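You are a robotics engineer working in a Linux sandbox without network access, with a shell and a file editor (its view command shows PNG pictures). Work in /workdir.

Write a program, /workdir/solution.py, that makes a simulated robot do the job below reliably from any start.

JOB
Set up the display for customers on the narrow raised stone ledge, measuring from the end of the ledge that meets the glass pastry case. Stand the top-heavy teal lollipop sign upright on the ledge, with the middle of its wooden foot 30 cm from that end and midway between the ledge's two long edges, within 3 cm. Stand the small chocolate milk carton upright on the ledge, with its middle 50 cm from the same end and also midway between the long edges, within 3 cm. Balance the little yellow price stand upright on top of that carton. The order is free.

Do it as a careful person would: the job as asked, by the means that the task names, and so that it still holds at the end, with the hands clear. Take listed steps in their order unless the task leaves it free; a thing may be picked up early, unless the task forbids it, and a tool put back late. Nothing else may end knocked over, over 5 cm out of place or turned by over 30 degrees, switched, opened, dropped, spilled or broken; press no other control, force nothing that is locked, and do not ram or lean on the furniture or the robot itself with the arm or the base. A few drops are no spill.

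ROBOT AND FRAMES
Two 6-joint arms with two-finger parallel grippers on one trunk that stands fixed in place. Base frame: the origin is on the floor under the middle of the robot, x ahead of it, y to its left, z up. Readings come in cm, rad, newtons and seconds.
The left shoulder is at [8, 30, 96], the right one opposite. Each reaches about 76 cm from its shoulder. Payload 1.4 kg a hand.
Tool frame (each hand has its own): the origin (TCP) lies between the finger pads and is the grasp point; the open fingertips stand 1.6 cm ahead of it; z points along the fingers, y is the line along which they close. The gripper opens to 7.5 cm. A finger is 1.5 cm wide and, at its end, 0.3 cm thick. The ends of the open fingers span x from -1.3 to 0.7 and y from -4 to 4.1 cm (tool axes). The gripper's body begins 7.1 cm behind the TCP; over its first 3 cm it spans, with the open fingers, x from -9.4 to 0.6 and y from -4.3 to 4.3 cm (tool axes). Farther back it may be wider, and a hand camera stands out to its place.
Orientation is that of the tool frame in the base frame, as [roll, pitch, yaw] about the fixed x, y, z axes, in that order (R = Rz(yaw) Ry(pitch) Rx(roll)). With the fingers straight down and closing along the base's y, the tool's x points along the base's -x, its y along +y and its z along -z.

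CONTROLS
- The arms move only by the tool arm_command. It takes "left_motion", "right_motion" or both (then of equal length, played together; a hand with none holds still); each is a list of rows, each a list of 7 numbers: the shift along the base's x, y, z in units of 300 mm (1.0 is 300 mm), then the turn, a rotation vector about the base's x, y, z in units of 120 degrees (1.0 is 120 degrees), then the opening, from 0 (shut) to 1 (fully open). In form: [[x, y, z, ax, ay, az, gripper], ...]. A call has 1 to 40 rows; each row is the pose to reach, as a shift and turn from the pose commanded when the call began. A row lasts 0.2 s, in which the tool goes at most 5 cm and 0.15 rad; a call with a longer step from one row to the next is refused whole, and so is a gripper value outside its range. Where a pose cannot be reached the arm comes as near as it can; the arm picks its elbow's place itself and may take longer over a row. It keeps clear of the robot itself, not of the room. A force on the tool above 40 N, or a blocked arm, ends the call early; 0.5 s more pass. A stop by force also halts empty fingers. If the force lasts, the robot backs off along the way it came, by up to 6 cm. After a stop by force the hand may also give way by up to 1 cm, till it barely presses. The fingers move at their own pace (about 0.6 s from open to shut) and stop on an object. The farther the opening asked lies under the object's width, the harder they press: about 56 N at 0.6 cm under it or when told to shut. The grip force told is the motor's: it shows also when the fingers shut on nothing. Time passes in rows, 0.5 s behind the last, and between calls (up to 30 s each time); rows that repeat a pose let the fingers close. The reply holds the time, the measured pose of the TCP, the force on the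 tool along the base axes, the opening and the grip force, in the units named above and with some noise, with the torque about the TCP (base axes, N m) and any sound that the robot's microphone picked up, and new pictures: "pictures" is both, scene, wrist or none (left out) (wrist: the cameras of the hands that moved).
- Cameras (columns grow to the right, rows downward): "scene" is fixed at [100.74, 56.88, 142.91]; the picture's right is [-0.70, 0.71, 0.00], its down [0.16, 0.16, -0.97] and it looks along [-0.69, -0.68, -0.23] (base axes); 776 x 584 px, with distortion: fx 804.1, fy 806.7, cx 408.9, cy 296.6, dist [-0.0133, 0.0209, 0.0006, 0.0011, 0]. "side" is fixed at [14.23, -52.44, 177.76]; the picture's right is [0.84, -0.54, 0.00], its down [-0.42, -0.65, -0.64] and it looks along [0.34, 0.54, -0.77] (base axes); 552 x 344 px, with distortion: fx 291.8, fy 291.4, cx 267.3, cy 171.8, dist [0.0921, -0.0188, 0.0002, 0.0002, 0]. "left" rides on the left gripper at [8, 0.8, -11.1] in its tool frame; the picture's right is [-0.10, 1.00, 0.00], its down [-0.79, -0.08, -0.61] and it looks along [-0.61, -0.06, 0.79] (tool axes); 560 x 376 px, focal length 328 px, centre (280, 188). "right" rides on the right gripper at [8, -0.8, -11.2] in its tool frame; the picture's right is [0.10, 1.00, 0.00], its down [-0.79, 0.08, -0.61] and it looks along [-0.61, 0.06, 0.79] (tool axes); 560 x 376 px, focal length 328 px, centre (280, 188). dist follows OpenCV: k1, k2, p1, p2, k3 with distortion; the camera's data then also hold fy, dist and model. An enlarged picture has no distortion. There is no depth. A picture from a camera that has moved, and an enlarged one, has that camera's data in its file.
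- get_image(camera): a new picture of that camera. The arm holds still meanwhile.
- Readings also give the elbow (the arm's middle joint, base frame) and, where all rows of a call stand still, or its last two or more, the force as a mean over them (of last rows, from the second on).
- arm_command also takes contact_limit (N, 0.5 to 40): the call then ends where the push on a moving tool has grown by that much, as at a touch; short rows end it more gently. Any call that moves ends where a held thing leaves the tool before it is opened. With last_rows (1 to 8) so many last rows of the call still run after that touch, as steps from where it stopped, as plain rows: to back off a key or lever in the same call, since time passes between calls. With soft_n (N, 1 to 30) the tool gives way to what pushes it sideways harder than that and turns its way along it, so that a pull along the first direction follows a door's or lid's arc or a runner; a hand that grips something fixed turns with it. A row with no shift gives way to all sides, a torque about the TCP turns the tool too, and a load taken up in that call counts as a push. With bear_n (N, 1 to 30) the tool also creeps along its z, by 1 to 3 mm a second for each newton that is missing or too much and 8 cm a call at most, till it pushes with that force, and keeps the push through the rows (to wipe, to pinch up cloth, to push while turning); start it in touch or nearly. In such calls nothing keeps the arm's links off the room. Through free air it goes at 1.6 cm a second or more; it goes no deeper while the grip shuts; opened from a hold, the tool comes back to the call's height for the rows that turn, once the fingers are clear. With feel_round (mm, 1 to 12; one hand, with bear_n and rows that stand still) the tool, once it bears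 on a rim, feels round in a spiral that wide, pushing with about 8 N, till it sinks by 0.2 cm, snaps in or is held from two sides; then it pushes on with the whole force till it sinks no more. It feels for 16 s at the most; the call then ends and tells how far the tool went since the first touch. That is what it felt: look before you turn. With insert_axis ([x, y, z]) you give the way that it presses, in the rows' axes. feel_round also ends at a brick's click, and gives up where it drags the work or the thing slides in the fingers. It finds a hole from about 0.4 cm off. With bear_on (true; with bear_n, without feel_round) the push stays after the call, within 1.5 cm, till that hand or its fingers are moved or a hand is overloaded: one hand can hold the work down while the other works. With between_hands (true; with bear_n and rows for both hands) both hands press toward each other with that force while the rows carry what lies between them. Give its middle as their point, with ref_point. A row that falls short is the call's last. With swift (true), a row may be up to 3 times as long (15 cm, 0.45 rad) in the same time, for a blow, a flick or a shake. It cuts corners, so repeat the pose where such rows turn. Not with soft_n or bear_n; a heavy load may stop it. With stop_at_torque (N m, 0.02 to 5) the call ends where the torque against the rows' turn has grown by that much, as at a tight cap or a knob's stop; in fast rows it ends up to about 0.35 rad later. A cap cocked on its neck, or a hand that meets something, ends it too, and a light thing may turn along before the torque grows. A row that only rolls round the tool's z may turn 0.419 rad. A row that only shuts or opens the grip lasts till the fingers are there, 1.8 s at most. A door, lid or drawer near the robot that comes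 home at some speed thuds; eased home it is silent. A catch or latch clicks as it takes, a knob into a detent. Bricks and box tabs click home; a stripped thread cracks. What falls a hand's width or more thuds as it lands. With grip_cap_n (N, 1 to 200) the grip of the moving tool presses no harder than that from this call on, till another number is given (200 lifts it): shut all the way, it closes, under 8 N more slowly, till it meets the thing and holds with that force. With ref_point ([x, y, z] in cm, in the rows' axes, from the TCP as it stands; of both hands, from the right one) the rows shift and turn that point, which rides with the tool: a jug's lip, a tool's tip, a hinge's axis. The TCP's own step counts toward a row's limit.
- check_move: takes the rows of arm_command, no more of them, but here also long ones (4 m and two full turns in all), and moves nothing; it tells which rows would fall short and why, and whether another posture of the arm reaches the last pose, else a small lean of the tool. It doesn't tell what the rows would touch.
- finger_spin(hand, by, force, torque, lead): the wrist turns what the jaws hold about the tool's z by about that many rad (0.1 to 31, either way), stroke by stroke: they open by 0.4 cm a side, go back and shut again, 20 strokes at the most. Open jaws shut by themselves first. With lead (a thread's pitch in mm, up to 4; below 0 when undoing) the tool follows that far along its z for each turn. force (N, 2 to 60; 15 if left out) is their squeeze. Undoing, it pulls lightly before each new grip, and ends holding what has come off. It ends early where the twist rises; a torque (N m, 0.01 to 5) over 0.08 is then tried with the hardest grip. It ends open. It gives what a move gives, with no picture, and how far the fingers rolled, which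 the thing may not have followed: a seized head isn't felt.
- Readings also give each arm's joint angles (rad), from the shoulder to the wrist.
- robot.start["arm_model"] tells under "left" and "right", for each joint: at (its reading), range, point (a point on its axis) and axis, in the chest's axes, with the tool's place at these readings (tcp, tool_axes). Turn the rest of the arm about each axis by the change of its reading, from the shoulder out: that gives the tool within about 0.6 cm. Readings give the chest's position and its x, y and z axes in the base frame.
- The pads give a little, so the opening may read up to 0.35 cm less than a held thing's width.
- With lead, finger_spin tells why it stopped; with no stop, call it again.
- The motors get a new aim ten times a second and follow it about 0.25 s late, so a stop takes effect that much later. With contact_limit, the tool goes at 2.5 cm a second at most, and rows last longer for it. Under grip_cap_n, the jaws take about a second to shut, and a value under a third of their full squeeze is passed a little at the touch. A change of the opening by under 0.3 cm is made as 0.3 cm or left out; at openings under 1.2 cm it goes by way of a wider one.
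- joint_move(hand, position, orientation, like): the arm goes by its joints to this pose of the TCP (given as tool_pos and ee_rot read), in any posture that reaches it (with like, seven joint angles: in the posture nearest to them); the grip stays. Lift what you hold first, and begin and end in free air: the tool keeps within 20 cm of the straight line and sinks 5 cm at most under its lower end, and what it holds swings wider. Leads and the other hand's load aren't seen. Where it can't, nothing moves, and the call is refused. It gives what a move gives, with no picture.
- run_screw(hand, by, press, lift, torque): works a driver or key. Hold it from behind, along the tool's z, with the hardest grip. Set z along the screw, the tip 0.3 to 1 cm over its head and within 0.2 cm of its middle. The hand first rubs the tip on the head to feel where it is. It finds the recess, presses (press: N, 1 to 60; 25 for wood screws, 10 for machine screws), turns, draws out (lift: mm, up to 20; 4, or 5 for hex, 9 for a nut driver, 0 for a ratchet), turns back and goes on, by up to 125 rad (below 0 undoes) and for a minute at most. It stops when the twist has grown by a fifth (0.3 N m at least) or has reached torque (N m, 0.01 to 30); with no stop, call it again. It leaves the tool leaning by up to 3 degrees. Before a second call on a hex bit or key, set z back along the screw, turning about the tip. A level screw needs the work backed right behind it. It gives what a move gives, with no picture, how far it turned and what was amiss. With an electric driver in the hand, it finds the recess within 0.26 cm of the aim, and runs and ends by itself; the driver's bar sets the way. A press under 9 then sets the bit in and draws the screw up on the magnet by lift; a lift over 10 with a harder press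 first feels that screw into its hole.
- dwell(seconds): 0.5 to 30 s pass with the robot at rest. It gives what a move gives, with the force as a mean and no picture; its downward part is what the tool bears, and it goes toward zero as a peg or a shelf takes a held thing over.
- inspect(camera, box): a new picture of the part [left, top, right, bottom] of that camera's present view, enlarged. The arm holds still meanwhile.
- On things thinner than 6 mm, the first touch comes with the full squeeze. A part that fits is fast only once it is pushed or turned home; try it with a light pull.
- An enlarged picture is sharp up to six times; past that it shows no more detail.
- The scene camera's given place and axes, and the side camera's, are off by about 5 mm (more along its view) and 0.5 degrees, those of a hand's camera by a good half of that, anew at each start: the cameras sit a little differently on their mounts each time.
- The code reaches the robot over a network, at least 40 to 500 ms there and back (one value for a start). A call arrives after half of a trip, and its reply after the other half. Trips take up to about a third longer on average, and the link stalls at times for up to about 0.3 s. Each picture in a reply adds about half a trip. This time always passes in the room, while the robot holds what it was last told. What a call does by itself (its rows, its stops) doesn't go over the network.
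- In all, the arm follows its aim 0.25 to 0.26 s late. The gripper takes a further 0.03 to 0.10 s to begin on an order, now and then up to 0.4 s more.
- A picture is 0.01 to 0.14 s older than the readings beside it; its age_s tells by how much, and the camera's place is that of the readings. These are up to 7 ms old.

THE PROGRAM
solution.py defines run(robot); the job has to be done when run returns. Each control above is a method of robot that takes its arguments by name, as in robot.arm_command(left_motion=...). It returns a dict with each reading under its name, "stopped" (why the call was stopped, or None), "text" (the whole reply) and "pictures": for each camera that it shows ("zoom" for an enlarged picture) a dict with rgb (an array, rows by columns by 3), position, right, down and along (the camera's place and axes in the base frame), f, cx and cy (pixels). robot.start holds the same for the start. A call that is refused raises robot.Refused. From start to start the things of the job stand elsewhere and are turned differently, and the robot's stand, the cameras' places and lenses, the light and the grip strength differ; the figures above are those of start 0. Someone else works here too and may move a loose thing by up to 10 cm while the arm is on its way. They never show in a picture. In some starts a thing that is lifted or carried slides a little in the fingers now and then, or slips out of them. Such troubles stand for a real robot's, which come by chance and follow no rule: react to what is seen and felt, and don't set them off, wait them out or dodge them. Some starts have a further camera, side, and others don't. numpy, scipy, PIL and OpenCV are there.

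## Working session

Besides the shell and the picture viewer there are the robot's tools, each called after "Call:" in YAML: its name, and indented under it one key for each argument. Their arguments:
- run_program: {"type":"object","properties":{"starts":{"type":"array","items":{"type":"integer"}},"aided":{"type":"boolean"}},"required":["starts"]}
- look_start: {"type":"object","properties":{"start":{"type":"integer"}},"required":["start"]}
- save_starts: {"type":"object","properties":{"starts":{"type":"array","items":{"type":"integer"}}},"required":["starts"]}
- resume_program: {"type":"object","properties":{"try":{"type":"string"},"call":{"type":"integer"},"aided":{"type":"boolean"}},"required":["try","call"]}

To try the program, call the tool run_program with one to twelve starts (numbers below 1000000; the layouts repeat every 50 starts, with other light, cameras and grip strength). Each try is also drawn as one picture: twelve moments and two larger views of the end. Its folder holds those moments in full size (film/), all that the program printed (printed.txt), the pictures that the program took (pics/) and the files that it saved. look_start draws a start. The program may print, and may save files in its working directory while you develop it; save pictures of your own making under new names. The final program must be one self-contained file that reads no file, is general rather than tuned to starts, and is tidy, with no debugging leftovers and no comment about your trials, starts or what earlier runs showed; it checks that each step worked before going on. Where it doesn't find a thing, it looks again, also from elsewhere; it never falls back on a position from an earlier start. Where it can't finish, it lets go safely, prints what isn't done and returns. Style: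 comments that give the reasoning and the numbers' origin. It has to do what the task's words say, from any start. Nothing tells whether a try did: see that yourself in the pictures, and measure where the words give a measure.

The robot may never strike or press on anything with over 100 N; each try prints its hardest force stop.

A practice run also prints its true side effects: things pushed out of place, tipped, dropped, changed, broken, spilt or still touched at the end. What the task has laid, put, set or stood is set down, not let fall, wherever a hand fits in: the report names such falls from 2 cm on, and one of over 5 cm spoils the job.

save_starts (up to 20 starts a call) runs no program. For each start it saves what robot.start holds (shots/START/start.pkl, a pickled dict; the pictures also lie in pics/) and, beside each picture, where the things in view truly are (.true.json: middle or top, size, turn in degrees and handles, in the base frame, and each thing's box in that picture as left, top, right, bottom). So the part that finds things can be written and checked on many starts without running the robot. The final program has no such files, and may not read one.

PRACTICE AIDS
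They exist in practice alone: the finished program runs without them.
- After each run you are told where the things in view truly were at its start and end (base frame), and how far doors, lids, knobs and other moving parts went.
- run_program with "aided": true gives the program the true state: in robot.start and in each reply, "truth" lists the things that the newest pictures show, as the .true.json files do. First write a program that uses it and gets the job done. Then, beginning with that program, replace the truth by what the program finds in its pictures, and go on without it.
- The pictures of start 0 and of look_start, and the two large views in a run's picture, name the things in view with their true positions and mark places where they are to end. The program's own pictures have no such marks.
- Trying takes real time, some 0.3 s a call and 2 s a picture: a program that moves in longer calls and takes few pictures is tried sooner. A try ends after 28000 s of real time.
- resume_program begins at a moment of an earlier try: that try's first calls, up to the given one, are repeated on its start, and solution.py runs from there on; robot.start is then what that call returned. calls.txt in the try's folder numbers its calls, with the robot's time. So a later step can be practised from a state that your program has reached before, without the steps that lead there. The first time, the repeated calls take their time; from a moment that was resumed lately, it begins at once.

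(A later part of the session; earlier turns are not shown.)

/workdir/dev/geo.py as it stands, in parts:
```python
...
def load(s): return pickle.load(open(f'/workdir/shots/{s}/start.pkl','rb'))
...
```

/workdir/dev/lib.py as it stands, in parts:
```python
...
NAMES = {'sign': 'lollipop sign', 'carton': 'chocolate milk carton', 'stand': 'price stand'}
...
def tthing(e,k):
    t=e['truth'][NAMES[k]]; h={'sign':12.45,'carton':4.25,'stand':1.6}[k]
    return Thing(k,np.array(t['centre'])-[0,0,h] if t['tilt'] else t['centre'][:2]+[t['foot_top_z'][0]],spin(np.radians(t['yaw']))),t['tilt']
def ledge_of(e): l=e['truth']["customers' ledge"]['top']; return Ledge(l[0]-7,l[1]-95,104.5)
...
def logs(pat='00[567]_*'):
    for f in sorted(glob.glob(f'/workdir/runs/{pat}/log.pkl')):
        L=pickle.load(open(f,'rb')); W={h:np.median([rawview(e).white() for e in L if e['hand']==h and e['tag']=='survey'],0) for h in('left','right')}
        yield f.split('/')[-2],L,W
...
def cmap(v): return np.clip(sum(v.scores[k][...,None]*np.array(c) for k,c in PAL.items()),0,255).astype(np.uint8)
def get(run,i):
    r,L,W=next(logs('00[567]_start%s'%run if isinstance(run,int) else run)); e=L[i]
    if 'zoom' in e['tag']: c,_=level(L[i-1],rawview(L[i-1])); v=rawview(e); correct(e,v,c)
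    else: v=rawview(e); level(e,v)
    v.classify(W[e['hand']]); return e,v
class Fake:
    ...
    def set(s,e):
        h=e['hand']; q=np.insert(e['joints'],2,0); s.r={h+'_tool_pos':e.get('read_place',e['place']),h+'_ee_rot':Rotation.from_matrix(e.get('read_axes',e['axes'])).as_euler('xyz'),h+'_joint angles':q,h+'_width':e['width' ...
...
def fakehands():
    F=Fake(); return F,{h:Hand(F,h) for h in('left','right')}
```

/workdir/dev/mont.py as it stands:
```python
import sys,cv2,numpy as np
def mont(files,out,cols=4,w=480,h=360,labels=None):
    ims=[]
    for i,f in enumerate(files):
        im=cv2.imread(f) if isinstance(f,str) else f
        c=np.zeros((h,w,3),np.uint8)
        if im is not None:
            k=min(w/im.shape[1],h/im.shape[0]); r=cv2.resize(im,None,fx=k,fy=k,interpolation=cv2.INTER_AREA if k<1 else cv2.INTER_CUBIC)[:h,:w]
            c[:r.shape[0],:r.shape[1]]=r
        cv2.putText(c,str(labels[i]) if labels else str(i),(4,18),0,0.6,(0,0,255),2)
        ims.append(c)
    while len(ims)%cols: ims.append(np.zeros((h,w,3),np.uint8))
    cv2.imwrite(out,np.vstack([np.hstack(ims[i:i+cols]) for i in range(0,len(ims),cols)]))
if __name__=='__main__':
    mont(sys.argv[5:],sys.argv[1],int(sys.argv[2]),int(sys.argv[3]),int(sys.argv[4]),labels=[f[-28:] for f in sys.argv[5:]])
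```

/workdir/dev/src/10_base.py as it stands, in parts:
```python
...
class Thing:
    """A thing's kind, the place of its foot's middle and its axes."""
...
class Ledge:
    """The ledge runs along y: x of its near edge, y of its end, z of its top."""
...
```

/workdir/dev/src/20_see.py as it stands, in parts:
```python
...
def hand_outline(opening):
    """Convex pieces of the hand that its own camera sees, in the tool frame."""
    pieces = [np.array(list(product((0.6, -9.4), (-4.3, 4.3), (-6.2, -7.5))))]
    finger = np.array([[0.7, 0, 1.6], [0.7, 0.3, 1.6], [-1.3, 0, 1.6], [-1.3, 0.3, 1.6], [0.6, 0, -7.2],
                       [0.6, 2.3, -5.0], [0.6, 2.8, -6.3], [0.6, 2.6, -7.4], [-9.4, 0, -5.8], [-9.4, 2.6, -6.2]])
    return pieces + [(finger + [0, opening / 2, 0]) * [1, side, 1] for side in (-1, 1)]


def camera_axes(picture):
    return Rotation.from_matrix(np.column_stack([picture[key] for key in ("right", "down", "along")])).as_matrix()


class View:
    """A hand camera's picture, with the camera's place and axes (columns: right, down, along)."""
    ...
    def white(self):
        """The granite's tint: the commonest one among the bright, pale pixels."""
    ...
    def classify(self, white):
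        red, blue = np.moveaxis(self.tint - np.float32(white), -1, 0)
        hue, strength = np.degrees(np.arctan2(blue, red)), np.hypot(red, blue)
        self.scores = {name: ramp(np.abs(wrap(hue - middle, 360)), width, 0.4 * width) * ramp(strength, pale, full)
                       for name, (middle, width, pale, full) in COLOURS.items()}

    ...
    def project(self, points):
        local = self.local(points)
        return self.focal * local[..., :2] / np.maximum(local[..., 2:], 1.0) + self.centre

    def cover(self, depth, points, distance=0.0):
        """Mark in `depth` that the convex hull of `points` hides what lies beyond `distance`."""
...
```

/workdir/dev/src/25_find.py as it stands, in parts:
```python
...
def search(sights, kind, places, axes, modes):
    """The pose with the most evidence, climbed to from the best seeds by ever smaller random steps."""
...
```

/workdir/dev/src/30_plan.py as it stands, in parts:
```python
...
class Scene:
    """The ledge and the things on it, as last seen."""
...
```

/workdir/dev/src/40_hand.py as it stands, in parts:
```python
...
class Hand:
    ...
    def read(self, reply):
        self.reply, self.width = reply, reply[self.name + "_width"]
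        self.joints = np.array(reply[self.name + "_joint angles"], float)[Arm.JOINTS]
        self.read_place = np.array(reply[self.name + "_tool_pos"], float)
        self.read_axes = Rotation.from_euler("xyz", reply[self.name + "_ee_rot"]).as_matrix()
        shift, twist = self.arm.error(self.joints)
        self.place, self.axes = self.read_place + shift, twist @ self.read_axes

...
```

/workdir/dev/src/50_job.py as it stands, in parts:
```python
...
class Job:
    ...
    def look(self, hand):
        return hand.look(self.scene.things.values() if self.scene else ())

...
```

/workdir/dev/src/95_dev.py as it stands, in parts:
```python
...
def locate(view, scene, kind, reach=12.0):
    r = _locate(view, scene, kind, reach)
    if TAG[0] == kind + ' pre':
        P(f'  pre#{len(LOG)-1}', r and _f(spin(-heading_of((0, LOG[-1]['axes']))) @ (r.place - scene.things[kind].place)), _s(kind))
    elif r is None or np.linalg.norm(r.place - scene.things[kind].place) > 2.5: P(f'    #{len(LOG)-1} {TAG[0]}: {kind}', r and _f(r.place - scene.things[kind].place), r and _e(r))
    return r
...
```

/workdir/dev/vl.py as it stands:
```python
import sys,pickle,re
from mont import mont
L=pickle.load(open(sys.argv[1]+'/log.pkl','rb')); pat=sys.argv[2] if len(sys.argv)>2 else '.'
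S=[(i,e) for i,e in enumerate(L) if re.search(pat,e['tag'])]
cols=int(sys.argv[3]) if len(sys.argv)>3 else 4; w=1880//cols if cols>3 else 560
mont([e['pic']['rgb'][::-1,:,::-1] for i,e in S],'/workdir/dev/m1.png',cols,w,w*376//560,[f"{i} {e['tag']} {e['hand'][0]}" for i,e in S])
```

Call:
run_program:
  starts: [100,101]
  aided: true

```text
start 100: the program ran to its end; ended at 222 s after 108 calls; force stops 1, the hardest at 112 N; side effects: lolly sign tipped; lolly sign on the floor; lolly sign was dropped, not set down; picture: runs/010_start100/film.png
truly, at the start (base frame, cm): lollipop sign middle [50.0, -18.2, 116.9], turned -90.0 degrees; customers' ledge top [51.2, 36.2, 104.5], turned -90.0 degrees; chocolate milk carton middle [51.3, 14.8, 108.7], turned 113.0 degrees; price stand middle [51.1, 0.5, 106.1], turned 92.0 degrees; tumbler middle [65.0, 21.0, 94.6], turned -90.0 degrees; espresso cup middle [70.5, 31.0, 92.8], turned 10.0 degrees; steel milk jug middle [65.5, 9.5, 95.5], turned 0.0 degrees
truly, at the end (base frame, cm): lollipop sign middle [32.5, -44.4, 1.8], turned -111.0 degrees; customers' ledge top [51.2, 36.2, 104.5], turned -90.0 degrees; chocolate milk carton middle [51.3, 14.8, 108.7], turned 113.0 degrees; price stand middle [51.1, 0.5, 106.1], turned 92.0 degrees
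Looking again: the right arm was stopped (stopped in row 2 (right hand): the force on the tool passed its limit at 112 N (the readings are from after the stop); the commanded pose is now the measured one).
Looking again: the sign is not where it was.
Stopped, since not found standing on the ledge: sign. Not done: sign, carton, stand.

start 101: the program ran to its end; ended at 555 s after 333 calls; force stops 0; side effects: none; picture: runs/010_start101/film.png
truly, at the start (base frame, cm): lollipop sign middle [60.9, -0.3, 116.9], turned -90.0 degrees; customers' ledge top [56.2, 46.2, 104.5], turned -90.0 degrees; chocolate milk carton middle [55.9, 22.6, 108.7], turned 8.0 degrees; price stand middle [58.8, 17.2, 106.1], turned 21.0 degrees; tumbler middle [70.0, 31.0, 94.6], turned -90.0 degrees; steel milk jug middle [70.5, 19.5, 95.5], turned 0.0 degrees; sugar pourer middle [68.5, 8.5, 96.7], turned -90.0 degrees
truly, at the end (base frame, cm): lollipop sign middle [56.4, -18.2, 116.9], turned -83.0 degrees; customers' ledge top [56.2, 46.2, 104.5], turned -90.0 degrees; chocolate milk carton middle [56.2, 1.5, 108.7], turned 9.0 degrees; price stand middle [56.2, 2.4, 114.6], turned 10.0 degrees
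Looking again: the stand is not where it was.
The sign, the carton and the price stand are in place.
```

```bash
cd /workdir/runs; cat 010_start100/dev.txt; echo; cat 010_start101/dev.txt; sed -n '55,80p' 010_start100/calls.txt | cut -c1-200
```

```text
survey 4 (0.5,-0.2) (0.2,0.2,0.0)2 (0.1,0.5,0.0)-1 (0.9,0.3,0.0)2
  look#4-5 st l (0.1,0.5,0.2)1 near 0.5 [51.1,0.5,106.1] y92 t0
  look#6-6 ca l (-0.3,0.7,0.1)3 near 0.5 [51.3,14.8,108.7] y113 t0
  look#7-7 si r (-0.2,0.1,0.5)0 near 0.5 [50.0,-18.2,116.9] y-90 t0
sign r c0.1 w1.0 az0>0 dip11 up2.5 t42
  pre#8 (-0.4,-0.2,0.6) [50.0,-18.2,116.9] y-90 t0
  grip 0.83 42.1 True
  held#9 w0.83 [50.1,-17.9,119.3] y-89 t0 (-0.1,-0.2,0.5)-1 
  held#10 w0.9 [52.9,-28.7,117.3] y-86 t8 (-0.9,-0.2,3.5)-3 
  down 3.0 2.96 2.9 2.88 True 0.9
survey 4 (0.5,-0.2) (10.1,-15.6,-4.0)-20 (-0.2,0.4,0.5)-0 (1.4,-0.2,0.5)3
  look#15-16 st l (0.2,0.5,0.2)1 near 0.5 [51.1,0.5,106.1] y92 t0
  look#17-17 ca l (-0.2,0.6,0.1)3 near 0.5 [51.3,14.8,108.7] y113 t0
    #18 sign look: sign None None
    #19 sign look: sign None None
    #20 sign look: sign None None
clock 222.0 cpu 52

survey 4 (0.1,0.3) (-0.7,-0.5,0.0)2 (-2.5,0.5,0.0)9 (-6.9,1.6,0.0)-12
    #4 stand look: stand (4.4,5.7,0.8) (-2.5,7.3,0.8)45
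    #6 stand look: stand None None
    #7 stand look: stand None None
    #8 stand look: stand None None
    #9 stand look: stand None None
survey 4 (-1.3,0.3) (-0.6,-0.5,-0.0)2 (-1.7,0.2,-0.0)5 (-7.4,1.8,-0.1)-10
  look#14-15 st l (-7.3,1.7,2.3)18 near -1.3 [58.8,17.2,106.1] y21 t0
    #16 carton look: stand (6.5,-2.7,-0.1) (-0.8,-1.0,0.0)0
  look#16-16 ca l (-1.4,-0.2,0.2)0 near -1.3 [55.9,22.6,108.7] y8 t0
  look#17-17 si l (-1.4,-0.1,0.8)-0 near -1.3 [60.9,-0.3,116.9] y-90 t0
  look#18-18 si r (0.8,0.1,0.3)-0 near -1.3 [60.9,-0.3,116.9] y-90 t0
sign r c23.3 w1.0 az10>10 dip17 up2.5 t77
  pre#19 (-0.2,-0.1,0.2) [60.9,-0.3,116.9] y-90 t0
  grip 0.9 40.1 True
  held#20 w0.9 [61.2,0.0,119.5] y-85 t0 (0.5,-0.2,-0.0)-5 
  held#21 w0.9 [54.2,-18.4,119.8] y-85 t0 (0.8,0.3,0.4)-1 SLID (0.2,0.3,0.5) tilt 1
  held#22 w0.9 [53.9,-18.6,119.2] y-85 t1 (1.0,0.2,0.5)-2 
  down 1.61 1.07 0.75 0.54 0.33 0.35 0.35 True 0.9
  look#23-23 si r (0.8,0.2,-0.0)0 near 0.7 [54.2,-19.0,116.9] y-84 t0
sign r c0.1 w1.0 az6>6 dip11 up2.5 t134
  pre#24 (-0.2,0.1,0.5) [54.2,-19.0,116.9] y-84 t0
  grip 0.86 40.9 True
  held#25 w0.86 [54.4,-18.7,119.1] y-83 t1 (0.7,-0.1,-0.0)-1 
  held#26 w0.86 [56.0,-18.3,119.6] y-83 t0 (0.9,-0.1,0.0)-1 
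  down 1.31 0.99 0.78 0.25 0.02 0.06 0.05 True 0.86
  look#27-27 si r (0.8,0.0,-0.1)-0 near 0.7 [56.1,-18.5,117.0] y-83 t0
  look#28-28 ca l (-1.3,-0.2,0.4)0 near 0.7 [55.9,22.6,108.7] y8 t0
carton l c0.1 w4.0 az8>0 dip24 up5.2 t186
  pre#29 (-0.1,0.1,0.1) [55.9,22.6,108.7] y8 t0
  grip 4.0 11.8 True
  held#30 w4.0 [56.2,22.7,114.2] y8 t1 (-0.9,-0.3,0.6)-1 SLID (0.4,0.2,0.5) tilt 4
  held#31 w4.0 [57.4,1.8,112.1] y-1 t1 (-0.8,0.1,1.5)-0 
  down 1.72 1.06 0.99 0.99 1.0 1.99 True 4.0
  look#32-32 ca l (-1.2,-0.2,0.5)-2 near 0.7 [58.1,1.8,108.7] y0 t0
  look#33-33 si r (0.8,0.3,-0.0)-0 near 0.7 [56.1,-18.5,117.0] y-83 t0
  look#34-35 st l (-1.1,-1.0,0.3)1 near 0.7 [58.8,17.2,106.1] y21 t0
stand l c0.6 w0.2 az22>0 dip14 up11.0 t254
  pre#36 (0.0,0.3,0.1) [58.8,17.2,106.1] y21 t0
  grip 0.16 9.8 True
  held#37 w0.16 [58.7,17.1,117.0] y21 t0 (-1.1,-0.6,0.2)0 
  held#38 w0.16 [58.3,2.0,116.7] y0 t1 (-1.3,-0.8,0.5)-0 
  down 1.46 1.08 0.74 0.35 0.16 0.11 0.12 0.1 True 0.16
  look#39-40 st l (-1.3,-0.5,0.7)-1 near 0.7 [58.0,2.2,114.6] y0 t0
    #41 carton look: sign (-2.5,-0.4,0.3) (-1.7,-0.1,0.9)-2
  look#41-41 ca l (-1.3,-0.3,0.7)-0 near 0.7 [58.1,1.8,108.7] y0 t0
    #42 sign look: sign (2.6,0.2,-0.6) (0.9,0.1,-0.0)-1
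  look#42-42 si r (0.9,0.1,-0.0)-1 near 0.7 [56.1,-18.5,117.0] y-83 t0
stand* l c0.9 w0.2 az-7>-20 dip14 up2.5 t312
  pre#43 (-1.0,0.0,0.5) [58.0,2.2,114.6] y0 t0
  grip 0.16 9.1 True
  held#44 w0.16 [58.0,1.9,117.0] y-7 t1 (-3.4,-0.5,-0.3)-0 
  held#45 w0.16 [58.0,-7.3,117.1] y-20 t0 (-3.6,-0.2,-0.0)-0 
  down 1.44 1.01 0.67 0.36 0.34 0.27 0.28 True 0.16
  look#46-47 st l (-1.5,-0.6,0.7)-0 near 0.7 [57.8,-7.3,106.1] y-20 t0
  look#48-48 si r (0.9,0.2,0.0)-0 near 0.7 [56.1,-18.5,117.0] y-83 t0
    #49 carton look: sign (-2.6,-0.2,0.3) (-1.7,0.0,0.9)-2
  look#49-49 ca l (-1.2,-0.5,0.7)-5 near 0.7 [58.1,1.8,108.7] y0 t0
sign r c0.1 w1.0 az5>5 dip11 up2.5 t375
  pre#50 (2.2,-0.1,-0.2) [56.1,-18.5,117.0] y-83 t0
    #50 sign pre: stand (2.6,0.9,-0.2) (1.1,0.0,0.5)-3
  grip 0.0 42.4 False
    #51 sign look: sign (2.8,0.3,-0.6) (0.8,0.1,0.1)-0
  look#51-51 si r (0.8,0.1,0.1)-0 near 0.7 [56.4,-18.2,116.9] y-83 t0
    #52 carton look: carton (-1.8,-0.6,1.7) (-1.2,-0.4,1.8)-0
    #52 carton look: sign (-2.6,-0.1,0.3) (-1.8,-0.1,2.1)-1
  look#52-52 ca l (-1.2,-0.4,1.8)-0 near 0.7 [58.1,1.8,108.7] y0 t0
sign r c0.1 w1.0 az6>6 dip11 up2.5 t414
  pre#53 (2.3,-0.1,-1.3) [56.4,-18.2,116.9] y-83 t0
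    #53 sign pre: stand (6.3,2.7,-1.0) (4.3,2.0,0.8)-19
  APPROACH ABANDONED
    #54 sign look: sign (2.7,0.2,-1.7) (0.8,0.1,0.1)0
  look#54-54 si r (0.8,0.1,0.1)0 near 0.7 [56.4,-18.2,116.9] y-83 t0
    #55 carton look: stand (-4.7,-2.4,0.3) (-0.4,-0.4,0.5)-0
  look#55-55 ca r (0.8,0.5,0.2)9 near 0.7 [58.1,1.8,108.7] y0 t0
carton r c0.1 w4.0 az9>10 dip17 up2.5 t444
  pre#56 (-0.2,-0.5,0.2) [58.1,1.8,108.7] y0 t0
  grip 4.03 8.2 True
  held#57 w4.0 [58.1,2.5,111.1] y9 t2 (0.8,0.0,0.0)0 
  held#58 w4.0 [56.1,1.5,111.2] y10 t2 (0.8,0.1,0.1)0 
  down 1.51 1.27 0.78 0.59 0.19 -0.01 -0.01 0.02 0.01 True 4.0
  look#59-59 ca r (0.7,0.1,0.1)1 near 0.8 [56.2,1.5,108.7] y9 t0
  look#60-61 st r (0.3,-0.5,0.2)0 near 0.8 [57.8,-7.3,106.1] y-20 t0
stand r c2.4 w0.2 az-10>10 dip14 up11.0 t493
  pre#62 (-0.2,-0.0,0.1) [57.8,-7.3,106.1] y-20 t0
  grip 0.16 10.0 True
  held#63 w0.16 [57.8,-7.1,117.2] y-10 t0 (0.4,-0.7,0.1)-0 
  held#64 w0.16 [56.4,2.2,117.1] y10 t1 (0.5,-0.7,0.2)-1 
  down 1.81 1.33 1.04 0.7 0.33 0.04 0.01 0.04 0.07 True 0.16
  look#65-66 st r (0.5,-0.6,0.1)0 near 0.8 [56.2,2.4,114.6] y10 t0
  look#67-67 ca r (0.5,0.2,0.1)0 near 0.5 [56.2,1.5,108.7] y9 t0
  look#68-68 si r (0.7,-0.1,-0.0)0 near 0.5 [56.4,-18.2,116.9] y-83 t0
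clock 554.7 cpu 65
55 100.7 s arm_command
56 101.1 s get_image
57 104.1 s arm_command
58 104.4 s get_image
59 112.8 s arm_command
60 113.2 s get_image
61 114.0 s inspect
62 116.4 s arm_command
63 116.8 s get_image
64 120.5 s arm_command
65 122.7 s arm_command
66 123.0 s get_image
67 126.0 s arm_command
68 126.3 s get_image
69 129.2 s arm_command
70 129.6 s get_image
71 131.5 s arm_command
72 131.9 s get_image
73 135.2 s arm_command
74 135.6 s get_image
75 138.0 s arm_command
76 140.5 s arm_command
77 141.0 s get_image
78 144.0 s arm_command
79 144.4 s get_image
80 150.5 s arm_command
```

View /workdir/runs/010_start100/film.png

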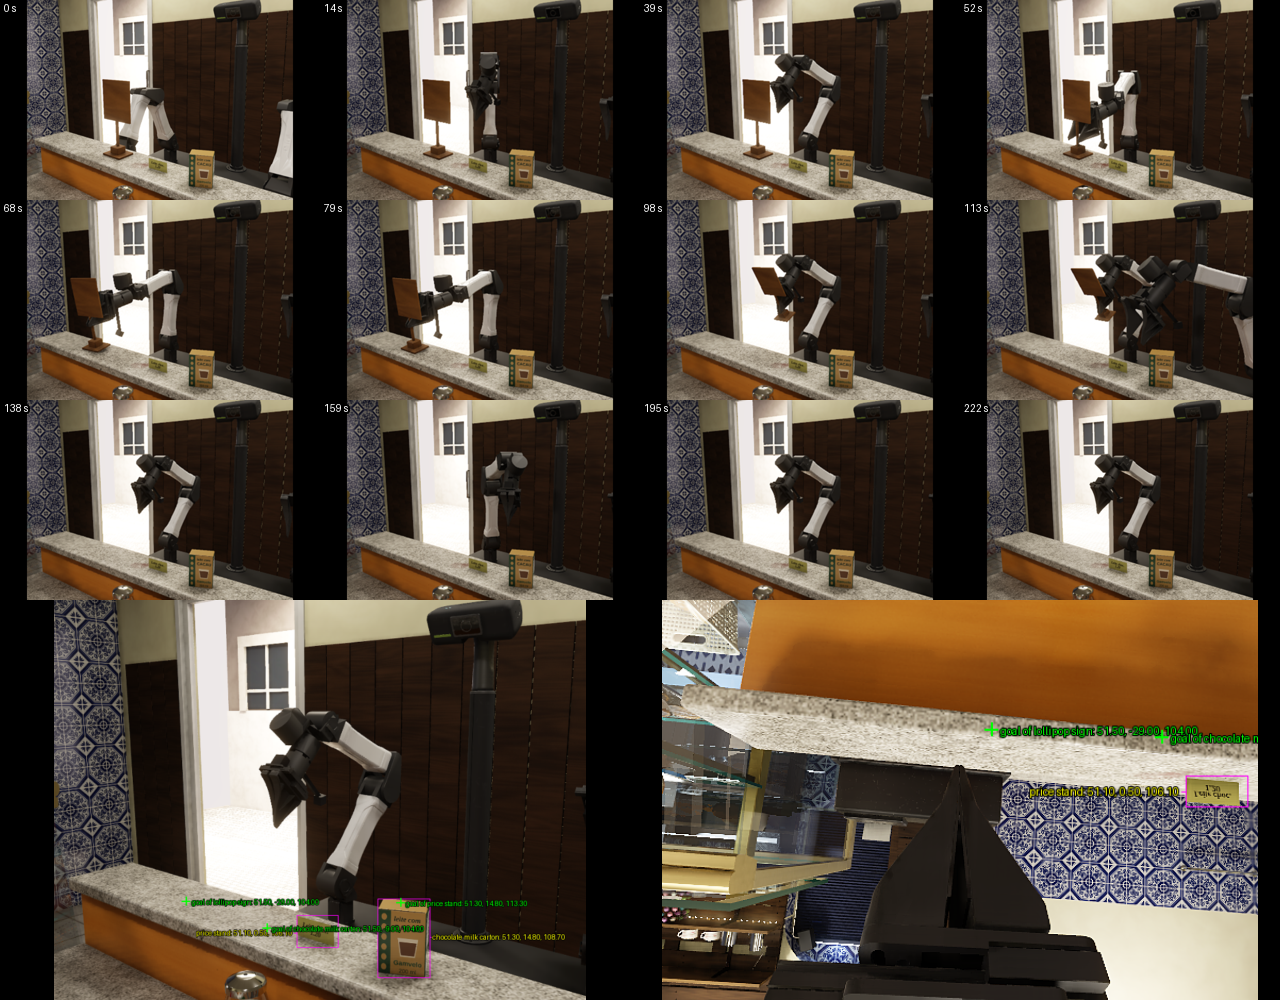

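```bash
cd /workdir/dev; python3 vl.py ../runs/010_start100 'sign (pre|held)' 3; sed -n '20,54p' ../runs/010_start100/calls.txt | tr '\n' ';'; ls ../runs/010_start100 ../runs/010_start100/film; python3 - <<'EOF'
import pickle,numpy as np
from scipy.spatial.transform import Rotation as R
np.set_printoptions(precision=2,suppress=True)
L=pickle.load(open('/workdir/runs/010_start100/log.pkl','rb'))
for e in L[7:12]: print(e['tag'],e['clock'],e['place'],e['read_place'],np.degrees(-np.arcsin(e['axes'][2,2])).round(1),np.degrees(-np.arcsin(e['read_axes'][2,2])).round(1),e['vplace'],e['width'])
EOF
```

```text
20 45.9 s arm_command;21 47.0 s arm_command;22 47.4 s get_image;23 50.3 s arm_command;24 51.6 s arm_command;25 52.7 s arm_command;26 53.9 s arm_command;27 54.9 s arm_command;28 57.1 s arm_command;29 59.5 s arm_command;30 61.2 s arm_command;31 62.9 s arm_command;32 64.2 s arm_command;33 64.7 s get_image;34 68.0 s arm_command;35 69.3 s arm_command;36 70.6 s arm_command;37 71.9 s arm_command;38 73.2 s arm_command;39 73.5 s get_image;40 75.6 s arm_command;41 77.1 s arm_command;42 78.7 s arm_command;43 80.2 s arm_command;44 81.7 s arm_command;45 83.0 s arm_command;46 84.3 s arm_command;47 85.6 s arm_command;48 87.2 s arm_command;49 88.4 s arm_command;50 91.6 s arm_command;51 92.1 s get_image;52 95.5 s arm_command;53 95.9 s get_image;54 98.2 s arm_command;../runs/010_start100:
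calls.txt
dev.txt
film
film.png
log.pkl
pics
printed.txt
solution.py

../runs/010_start100/film:
00_0s.png
01_14s.png
02_39s.png
03_52s.png
04_68s.png
05_79s.png
06_98s.png
07_113s.png
08_138s.png
09_159s.png
10_195s.png
11_222s.png
sign look 42.0 [ 41.15 -18.02 114.77] [ 42.03 -17.62 115.39] 49.8 47.4 [ 27.76 -18.97 118.28] 7.49
sign pre 47.0 [ 42.89 -18.23 110.36] [ 43.2  -17.81 111.41] 11.1 8.6 [ 30.22 -19.1  104.74] 4.51
sign held 64.2 [ 50.03 -18.12 112.87] [ 50.37 -17.6  114.09] 11.2 8.5 [ 37.36 -18.98 107.26] 0.83
sign held 73.2 [ 51.85 -28.87 113.84] [ 52.18 -28.52 115.07] 9.1 6.4 [ 39.41 -29.88 107.77] 0.9
survey 91.6 [ 28.39 -47.91 112.87] [ 28.98 -48.38 113.28] 52.3 51.1 [ 15.15 -48.78 116.96] 0.86
```

View /workdir/dev/m1.png

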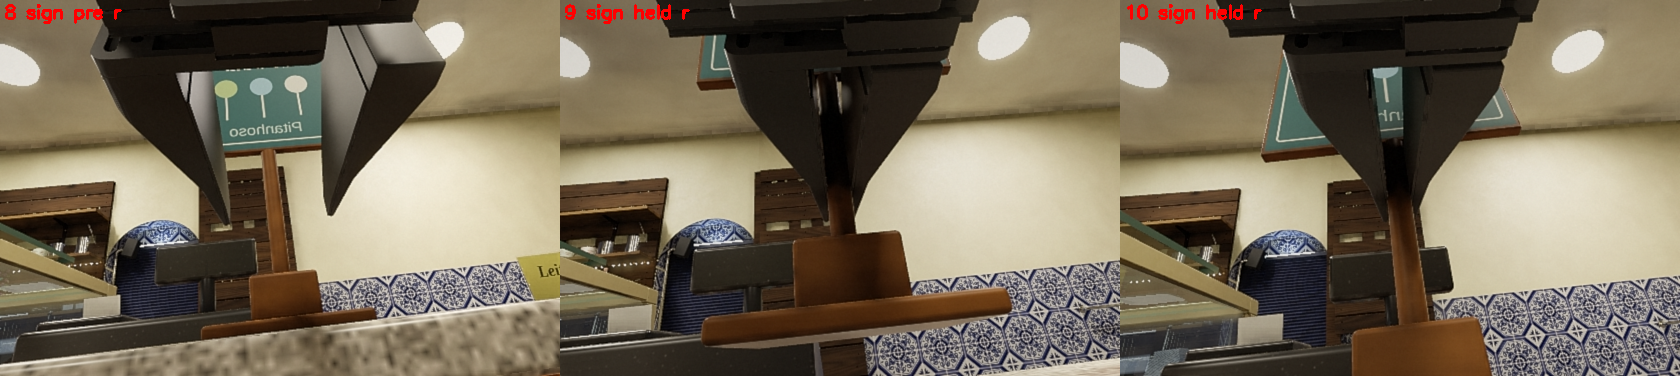

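```bash
cd /workdir/dev; cat > t13.py <<'EOF'
from lib import *
ims=[];lab=[]
for run,L,W in logs('0[01][670]_*'):
    for h in('left','right'):
        E=[e for e in L if e['hand']==h and e['width']>7.4 and 'zoom' not in e['tag']]
        if len(E)<3: continue
        M=np.percentile([e['pic']['rgb'] for e in E],80,axis=0).astype(np.uint8); e=E[0]; ra,rp=e.get('read_axes',e['axes']),e.get('read_place',e['place'])
        v=View(e['pic'],ra.T@(e['pic']['position']-rp),ra.T@camera_axes(e['pic']))
        row=[]
        for s in(-1,1):
            P=np.array([[0.7,3.75,1.6],[0.7,4.05,1.6],[-1.3,3.75,1.6],[0.7,3.75,-1]])*[1,s,1]; p=v.project(P); c=np.round(p[0]).astype(int)
            im=cv2.resize(M[c[1]-20:c[1]+50,c[0]-30:c[0]+30],None,fx=3,fy=3,interpolation=cv2.INTER_CUBIC)
            for q in p: cv2.circle(im,tuple(np.round((q-c+[30,20]+.5)*3).astype(int)),2,(255,0,0),-1)
            row.append(im)
        ims.append(np.hstack(row)[...,::-1]); lab.append(run[9:]+h[0])
mont(ims[-15:],'m1.png',5,360,210,lab[-15:])
EOF
python3 t13.py
```

```text
(no output)
```

View /workdir/dev/m1.png

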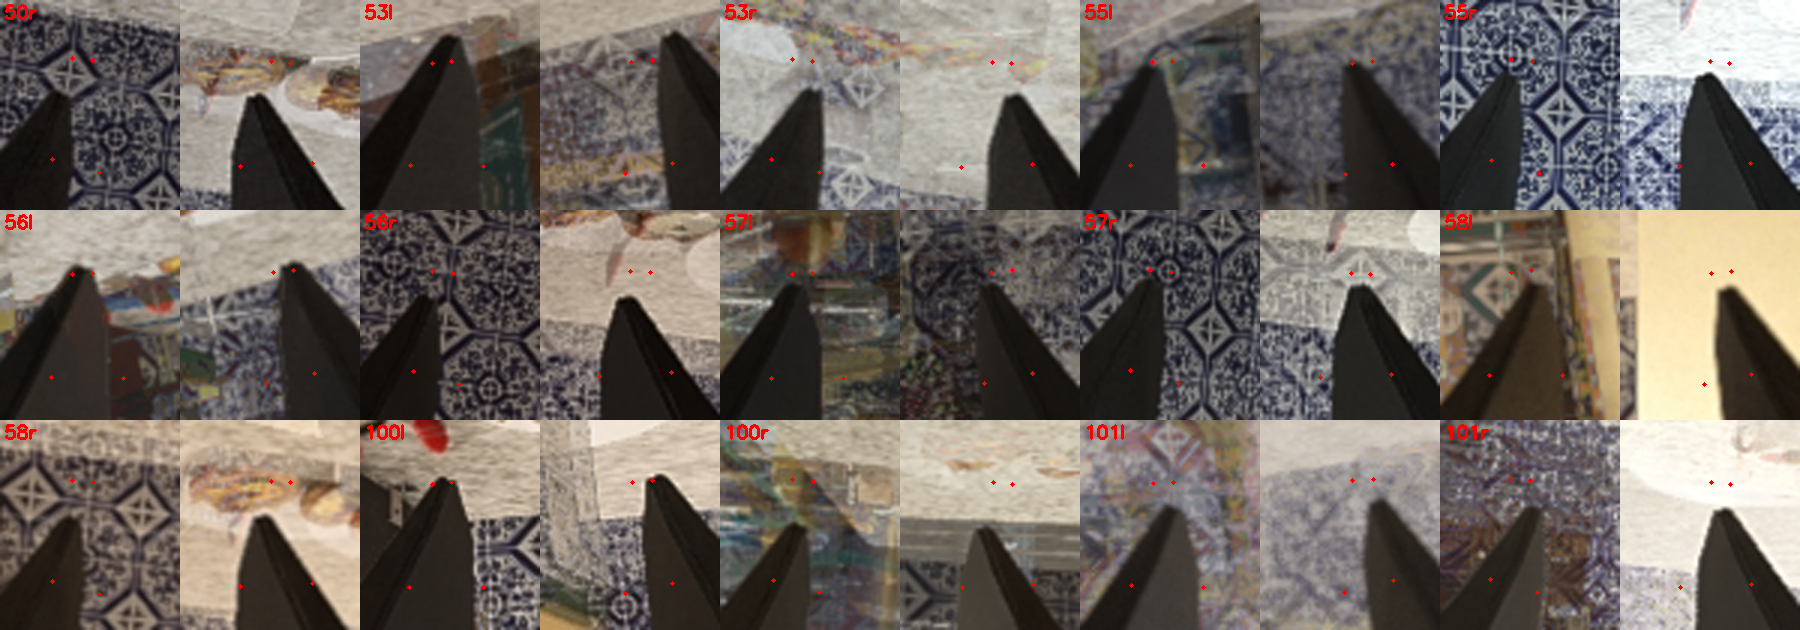

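```bash
cd /workdir/dev; cat > t14.py <<'EOF'
from lib import *
from scipy.optimize import least_squares
TIPS=np.array([[0.4,-3.9,1.6],[0.4,3.9,1.6]])
def tip(grey,p):
    c=np.round(p).astype(int); win=grey[c[1]-22:c[1]+40,c[0]-25:c[0]+26]
    dark=np.percentile(win,15); bright=np.percentile(win,85); m=(win<dark+0.3*(bright-dark)).astype(np.uint8)
    m=cv2.morphologyEx(m,cv2.MORPH_OPEN,np.ones((2,2),np.uint8)); n,lab,st,_=cv2.connectedComponentsWithStats(m,connectivity=4); j=1+st[1:,4].argmax(); top=st[j,1]
    return np.array([np.nonzero(lab[top:top+3]==j)[1].mean()+c[0]-25,top+c[1]-22])
R=[]
for run,L,W in logs('0[01][5670]_*'):
    F,H=fakehands(); T=ledge_of(L[3]); err={'left':[],'right':[]}
    for i,e in enumerate(L):
        if 'zoom' in e['tag'] or not re.search('survey|look|after',e['tag']): continue
        F.set(e); h=H[e['hand']]; h.read(F.r); k=e['tag'].split()[0]; TT={o:tthing(e,o) for o in NAMES if NAMES[o] in e['truth']}
        v=h.look([t for t,_ in TT.values()])
        if k in('sign','carton') and not TT[k][1] and TT[k][0].place[2]>100:
            r=locate(v,Scene(T,{o:t for o,(t,_) in TT.items()}),k,2)
            if r: err[e['hand']].append(h.axes.T@(r.place-TT[k][0].place))
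    for h in('left','right'):
        E=[e for e in L if e['hand']==h and e['width']>7.4 and 'zoom' not in e['tag']]
        if len(E)<3 or not err[h]: continue
        M=np.max([cv2.cvtColor(e['pic']['rgb'],cv2.COLOR_RGB2GRAY) for e in E],axis=0); e=E[0]; ra,rp=e.get('read_axes',e['axes']),e.get('read_place',e['place'])
        v=View(e['pic'],ra.T@(e['pic']['position']-rp),ra.T@camera_axes(e['pic']))
        obs=np.array([tip(M,p) for p in v.project(TIPS)]); s=least_squares(lambda t:(v.project(TIPS-t)-obs).ravel(),np.zeros(3))
        R.append(np.r_[s.x,np.mean(err[h],0)]); print(run[9:],h[0],'lens shift',s.x,'res',np.abs(s.fun).max().round(1),'fit err',np.mean(err[h],0),len(err[h]))
R=np.array(R); print(R.mean(0),R.std(0),(R[:,:3]+R[:,3:]).mean(0),(R[:,:3]+R[:,3:]).std(0)); np.save('mount.npy',R)
EOF
python3 t14.py
```

```text
4 l lens shift [ 0.24 -0.3  -0.19] res 0.3 fit err [ 0.31  0.57 -0.47] 2
4 r lens shift [-0.43  0.3   0.84] res 3.4 fit err [-1.28 -0.36  1.31] 2
9 l lens shift [-0.99  0.54  0.83] res 9.7 fit err [-0.3  -0.19  0.77] 2
1 l lens shift [-0.25 -0.13  0.7 ] res 0.4 fit err [ 0.74 -0.93 -1.04] 4
1 r lens shift [-0.68  0.15  0.57] res 0.1 fit err [-0.08 -0.54  0.1 ] 2
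12 l lens shift [-0.67 -0.2   0.38] res 0.7 fit err [ 0.58  0.18 -0.1 ] 2
14 l lens shift [-0.25 -0.12  0.55] res 0.1 fit err [-0.32  0.14  0.1 ] 3
14 r lens shift [-0.64  0.41  1.19] res 3.0 fit err [ 0.14 -0.2  -0.22] 2
2 r lens shift [-0.43  0.23  0.4 ] res 0.8 fit err [ 0.46  0.17 -0.38] 4
3 l lens shift [-0.2  -0.28 -0.14] res 0.9 fit err [ 0.43  0.36 -0.12] 4
3 r lens shift [-0.11  0.21  0.25] res 0.0 fit err [ 0.1   0.01 -0.46] 4
50 l lens shift [-0.19 -0.41  0.42] res 0.7 fit err [ 0.15  0.52 -0.26] 2
50 r lens shift [-0.08  0.37  0.58] res 2.6 fit err [ 0.21 -0.29 -0.6 ] 2
53 r lens shift [ 0.   -0.24  0.51] res 0.6 fit err [ 0.14  0.3  -0.63] 4
55 l lens shift [-0.36  0.12  0.25] res 0.0 fit err [-0.05  0.31  0.58] 2
55 r lens shift [-0.51  0.35  0.77] res 1.4 fit err [-0.74 -0.02  0.96] 2
56 l lens shift [-0.5  -0.14  0.3 ] res 0.1 fit err [ 0.7   0.53 -0.45] 2
56 r lens shift [-0.2   0.22  0.55] res 2.0 fit err [-0.51 -0.76  0.65] 2
57 l lens shift [-0.11  0.11  0.11] res 0.8 fit err [-0.52 -0.2   1.05] 2
57 r lens shift [-0.31  0.    0.31] res 2.0 fit err [-0.6  -0.67  0.77] 2
58 l lens shift [ 0.03 -0.18  0.  ] res 0.7 fit err [-0.7   0.6   1.08] 2
58 r lens shift [0.23 0.12 0.28] res 0.2 fit err [ 0.29 -0.03 -0.61] 2
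100 l lens shift [-0.79 -0.08  0.8 ] res 0.4 fit err [ 0.18  0.64 -0.14] 2
100 r lens shift [ 0.75 -0.12 -0.33] res 1.3 fit err [-0.11  0.15 -0.45] 1
101 l lens shift [-0.11 -0.21  0.5 ] res 0.5 fit err [ 0.32 -0.42 -1.28] 7
101 r lens shift [ 0.18 -0.2   0.09] res 0.2 fit err [-0.59  0.08  0.58] 12
[-0.25  0.02  0.4  -0.04 -0.    0.03] [0.36 0.25 0.35 0.49 0.43 0.68] [-0.29  0.02  0.43] [0.6  0.38 0.78]
```

```bash
cd /workdir/dev; cat >> lib.py <<'EOF'
def LL(run): return pickle.load(open(glob.glob(f'/workdir/runs/{run}/log.pkl')[-1],'rb'))
def nview(L,i):
    e=L[i]; v=View(e['pic'],e['vplace'],e['vaxes'])
    for P in hand_outline(e['width']): v.cover(v.depth,e['place']+P@e['axes'].T)
    w=e['white'] if e['white'] is not None else v.white(); v.classify(w); return v
def nscene(e): return Scene(Ledge(**e['scene'][0]),{k:Thing(k,*p) for k,p in e['scene'][1].items()})
def upr(im): return np.ascontiguousarray(im[::-1,::-1,::-1])
EOF
cat > vv.py <<'EOF'
from lib import *
L=LL(sys.argv[1]); idx=eval(sys.argv[2]); ims=[];lab=[]
for i in idx: v=nview(L,i); ims.append(upr(v.rgb)); lab.append(f"{i} {L[i]['tag']} {L[i]['hand'][0]}")
if len(sys.argv)>3:
    for i in idx: ims.append(upr(cmap(nview(L,i)))); lab.append('')
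c=min(len(idx),4); w=min(560,1880//c); mont(ims,'m1.png',c,w,w*376//560,lab)
EOF
python3 vv.py 010_start101 '[2,3,14,15]' c
```

```text
(no output)
```

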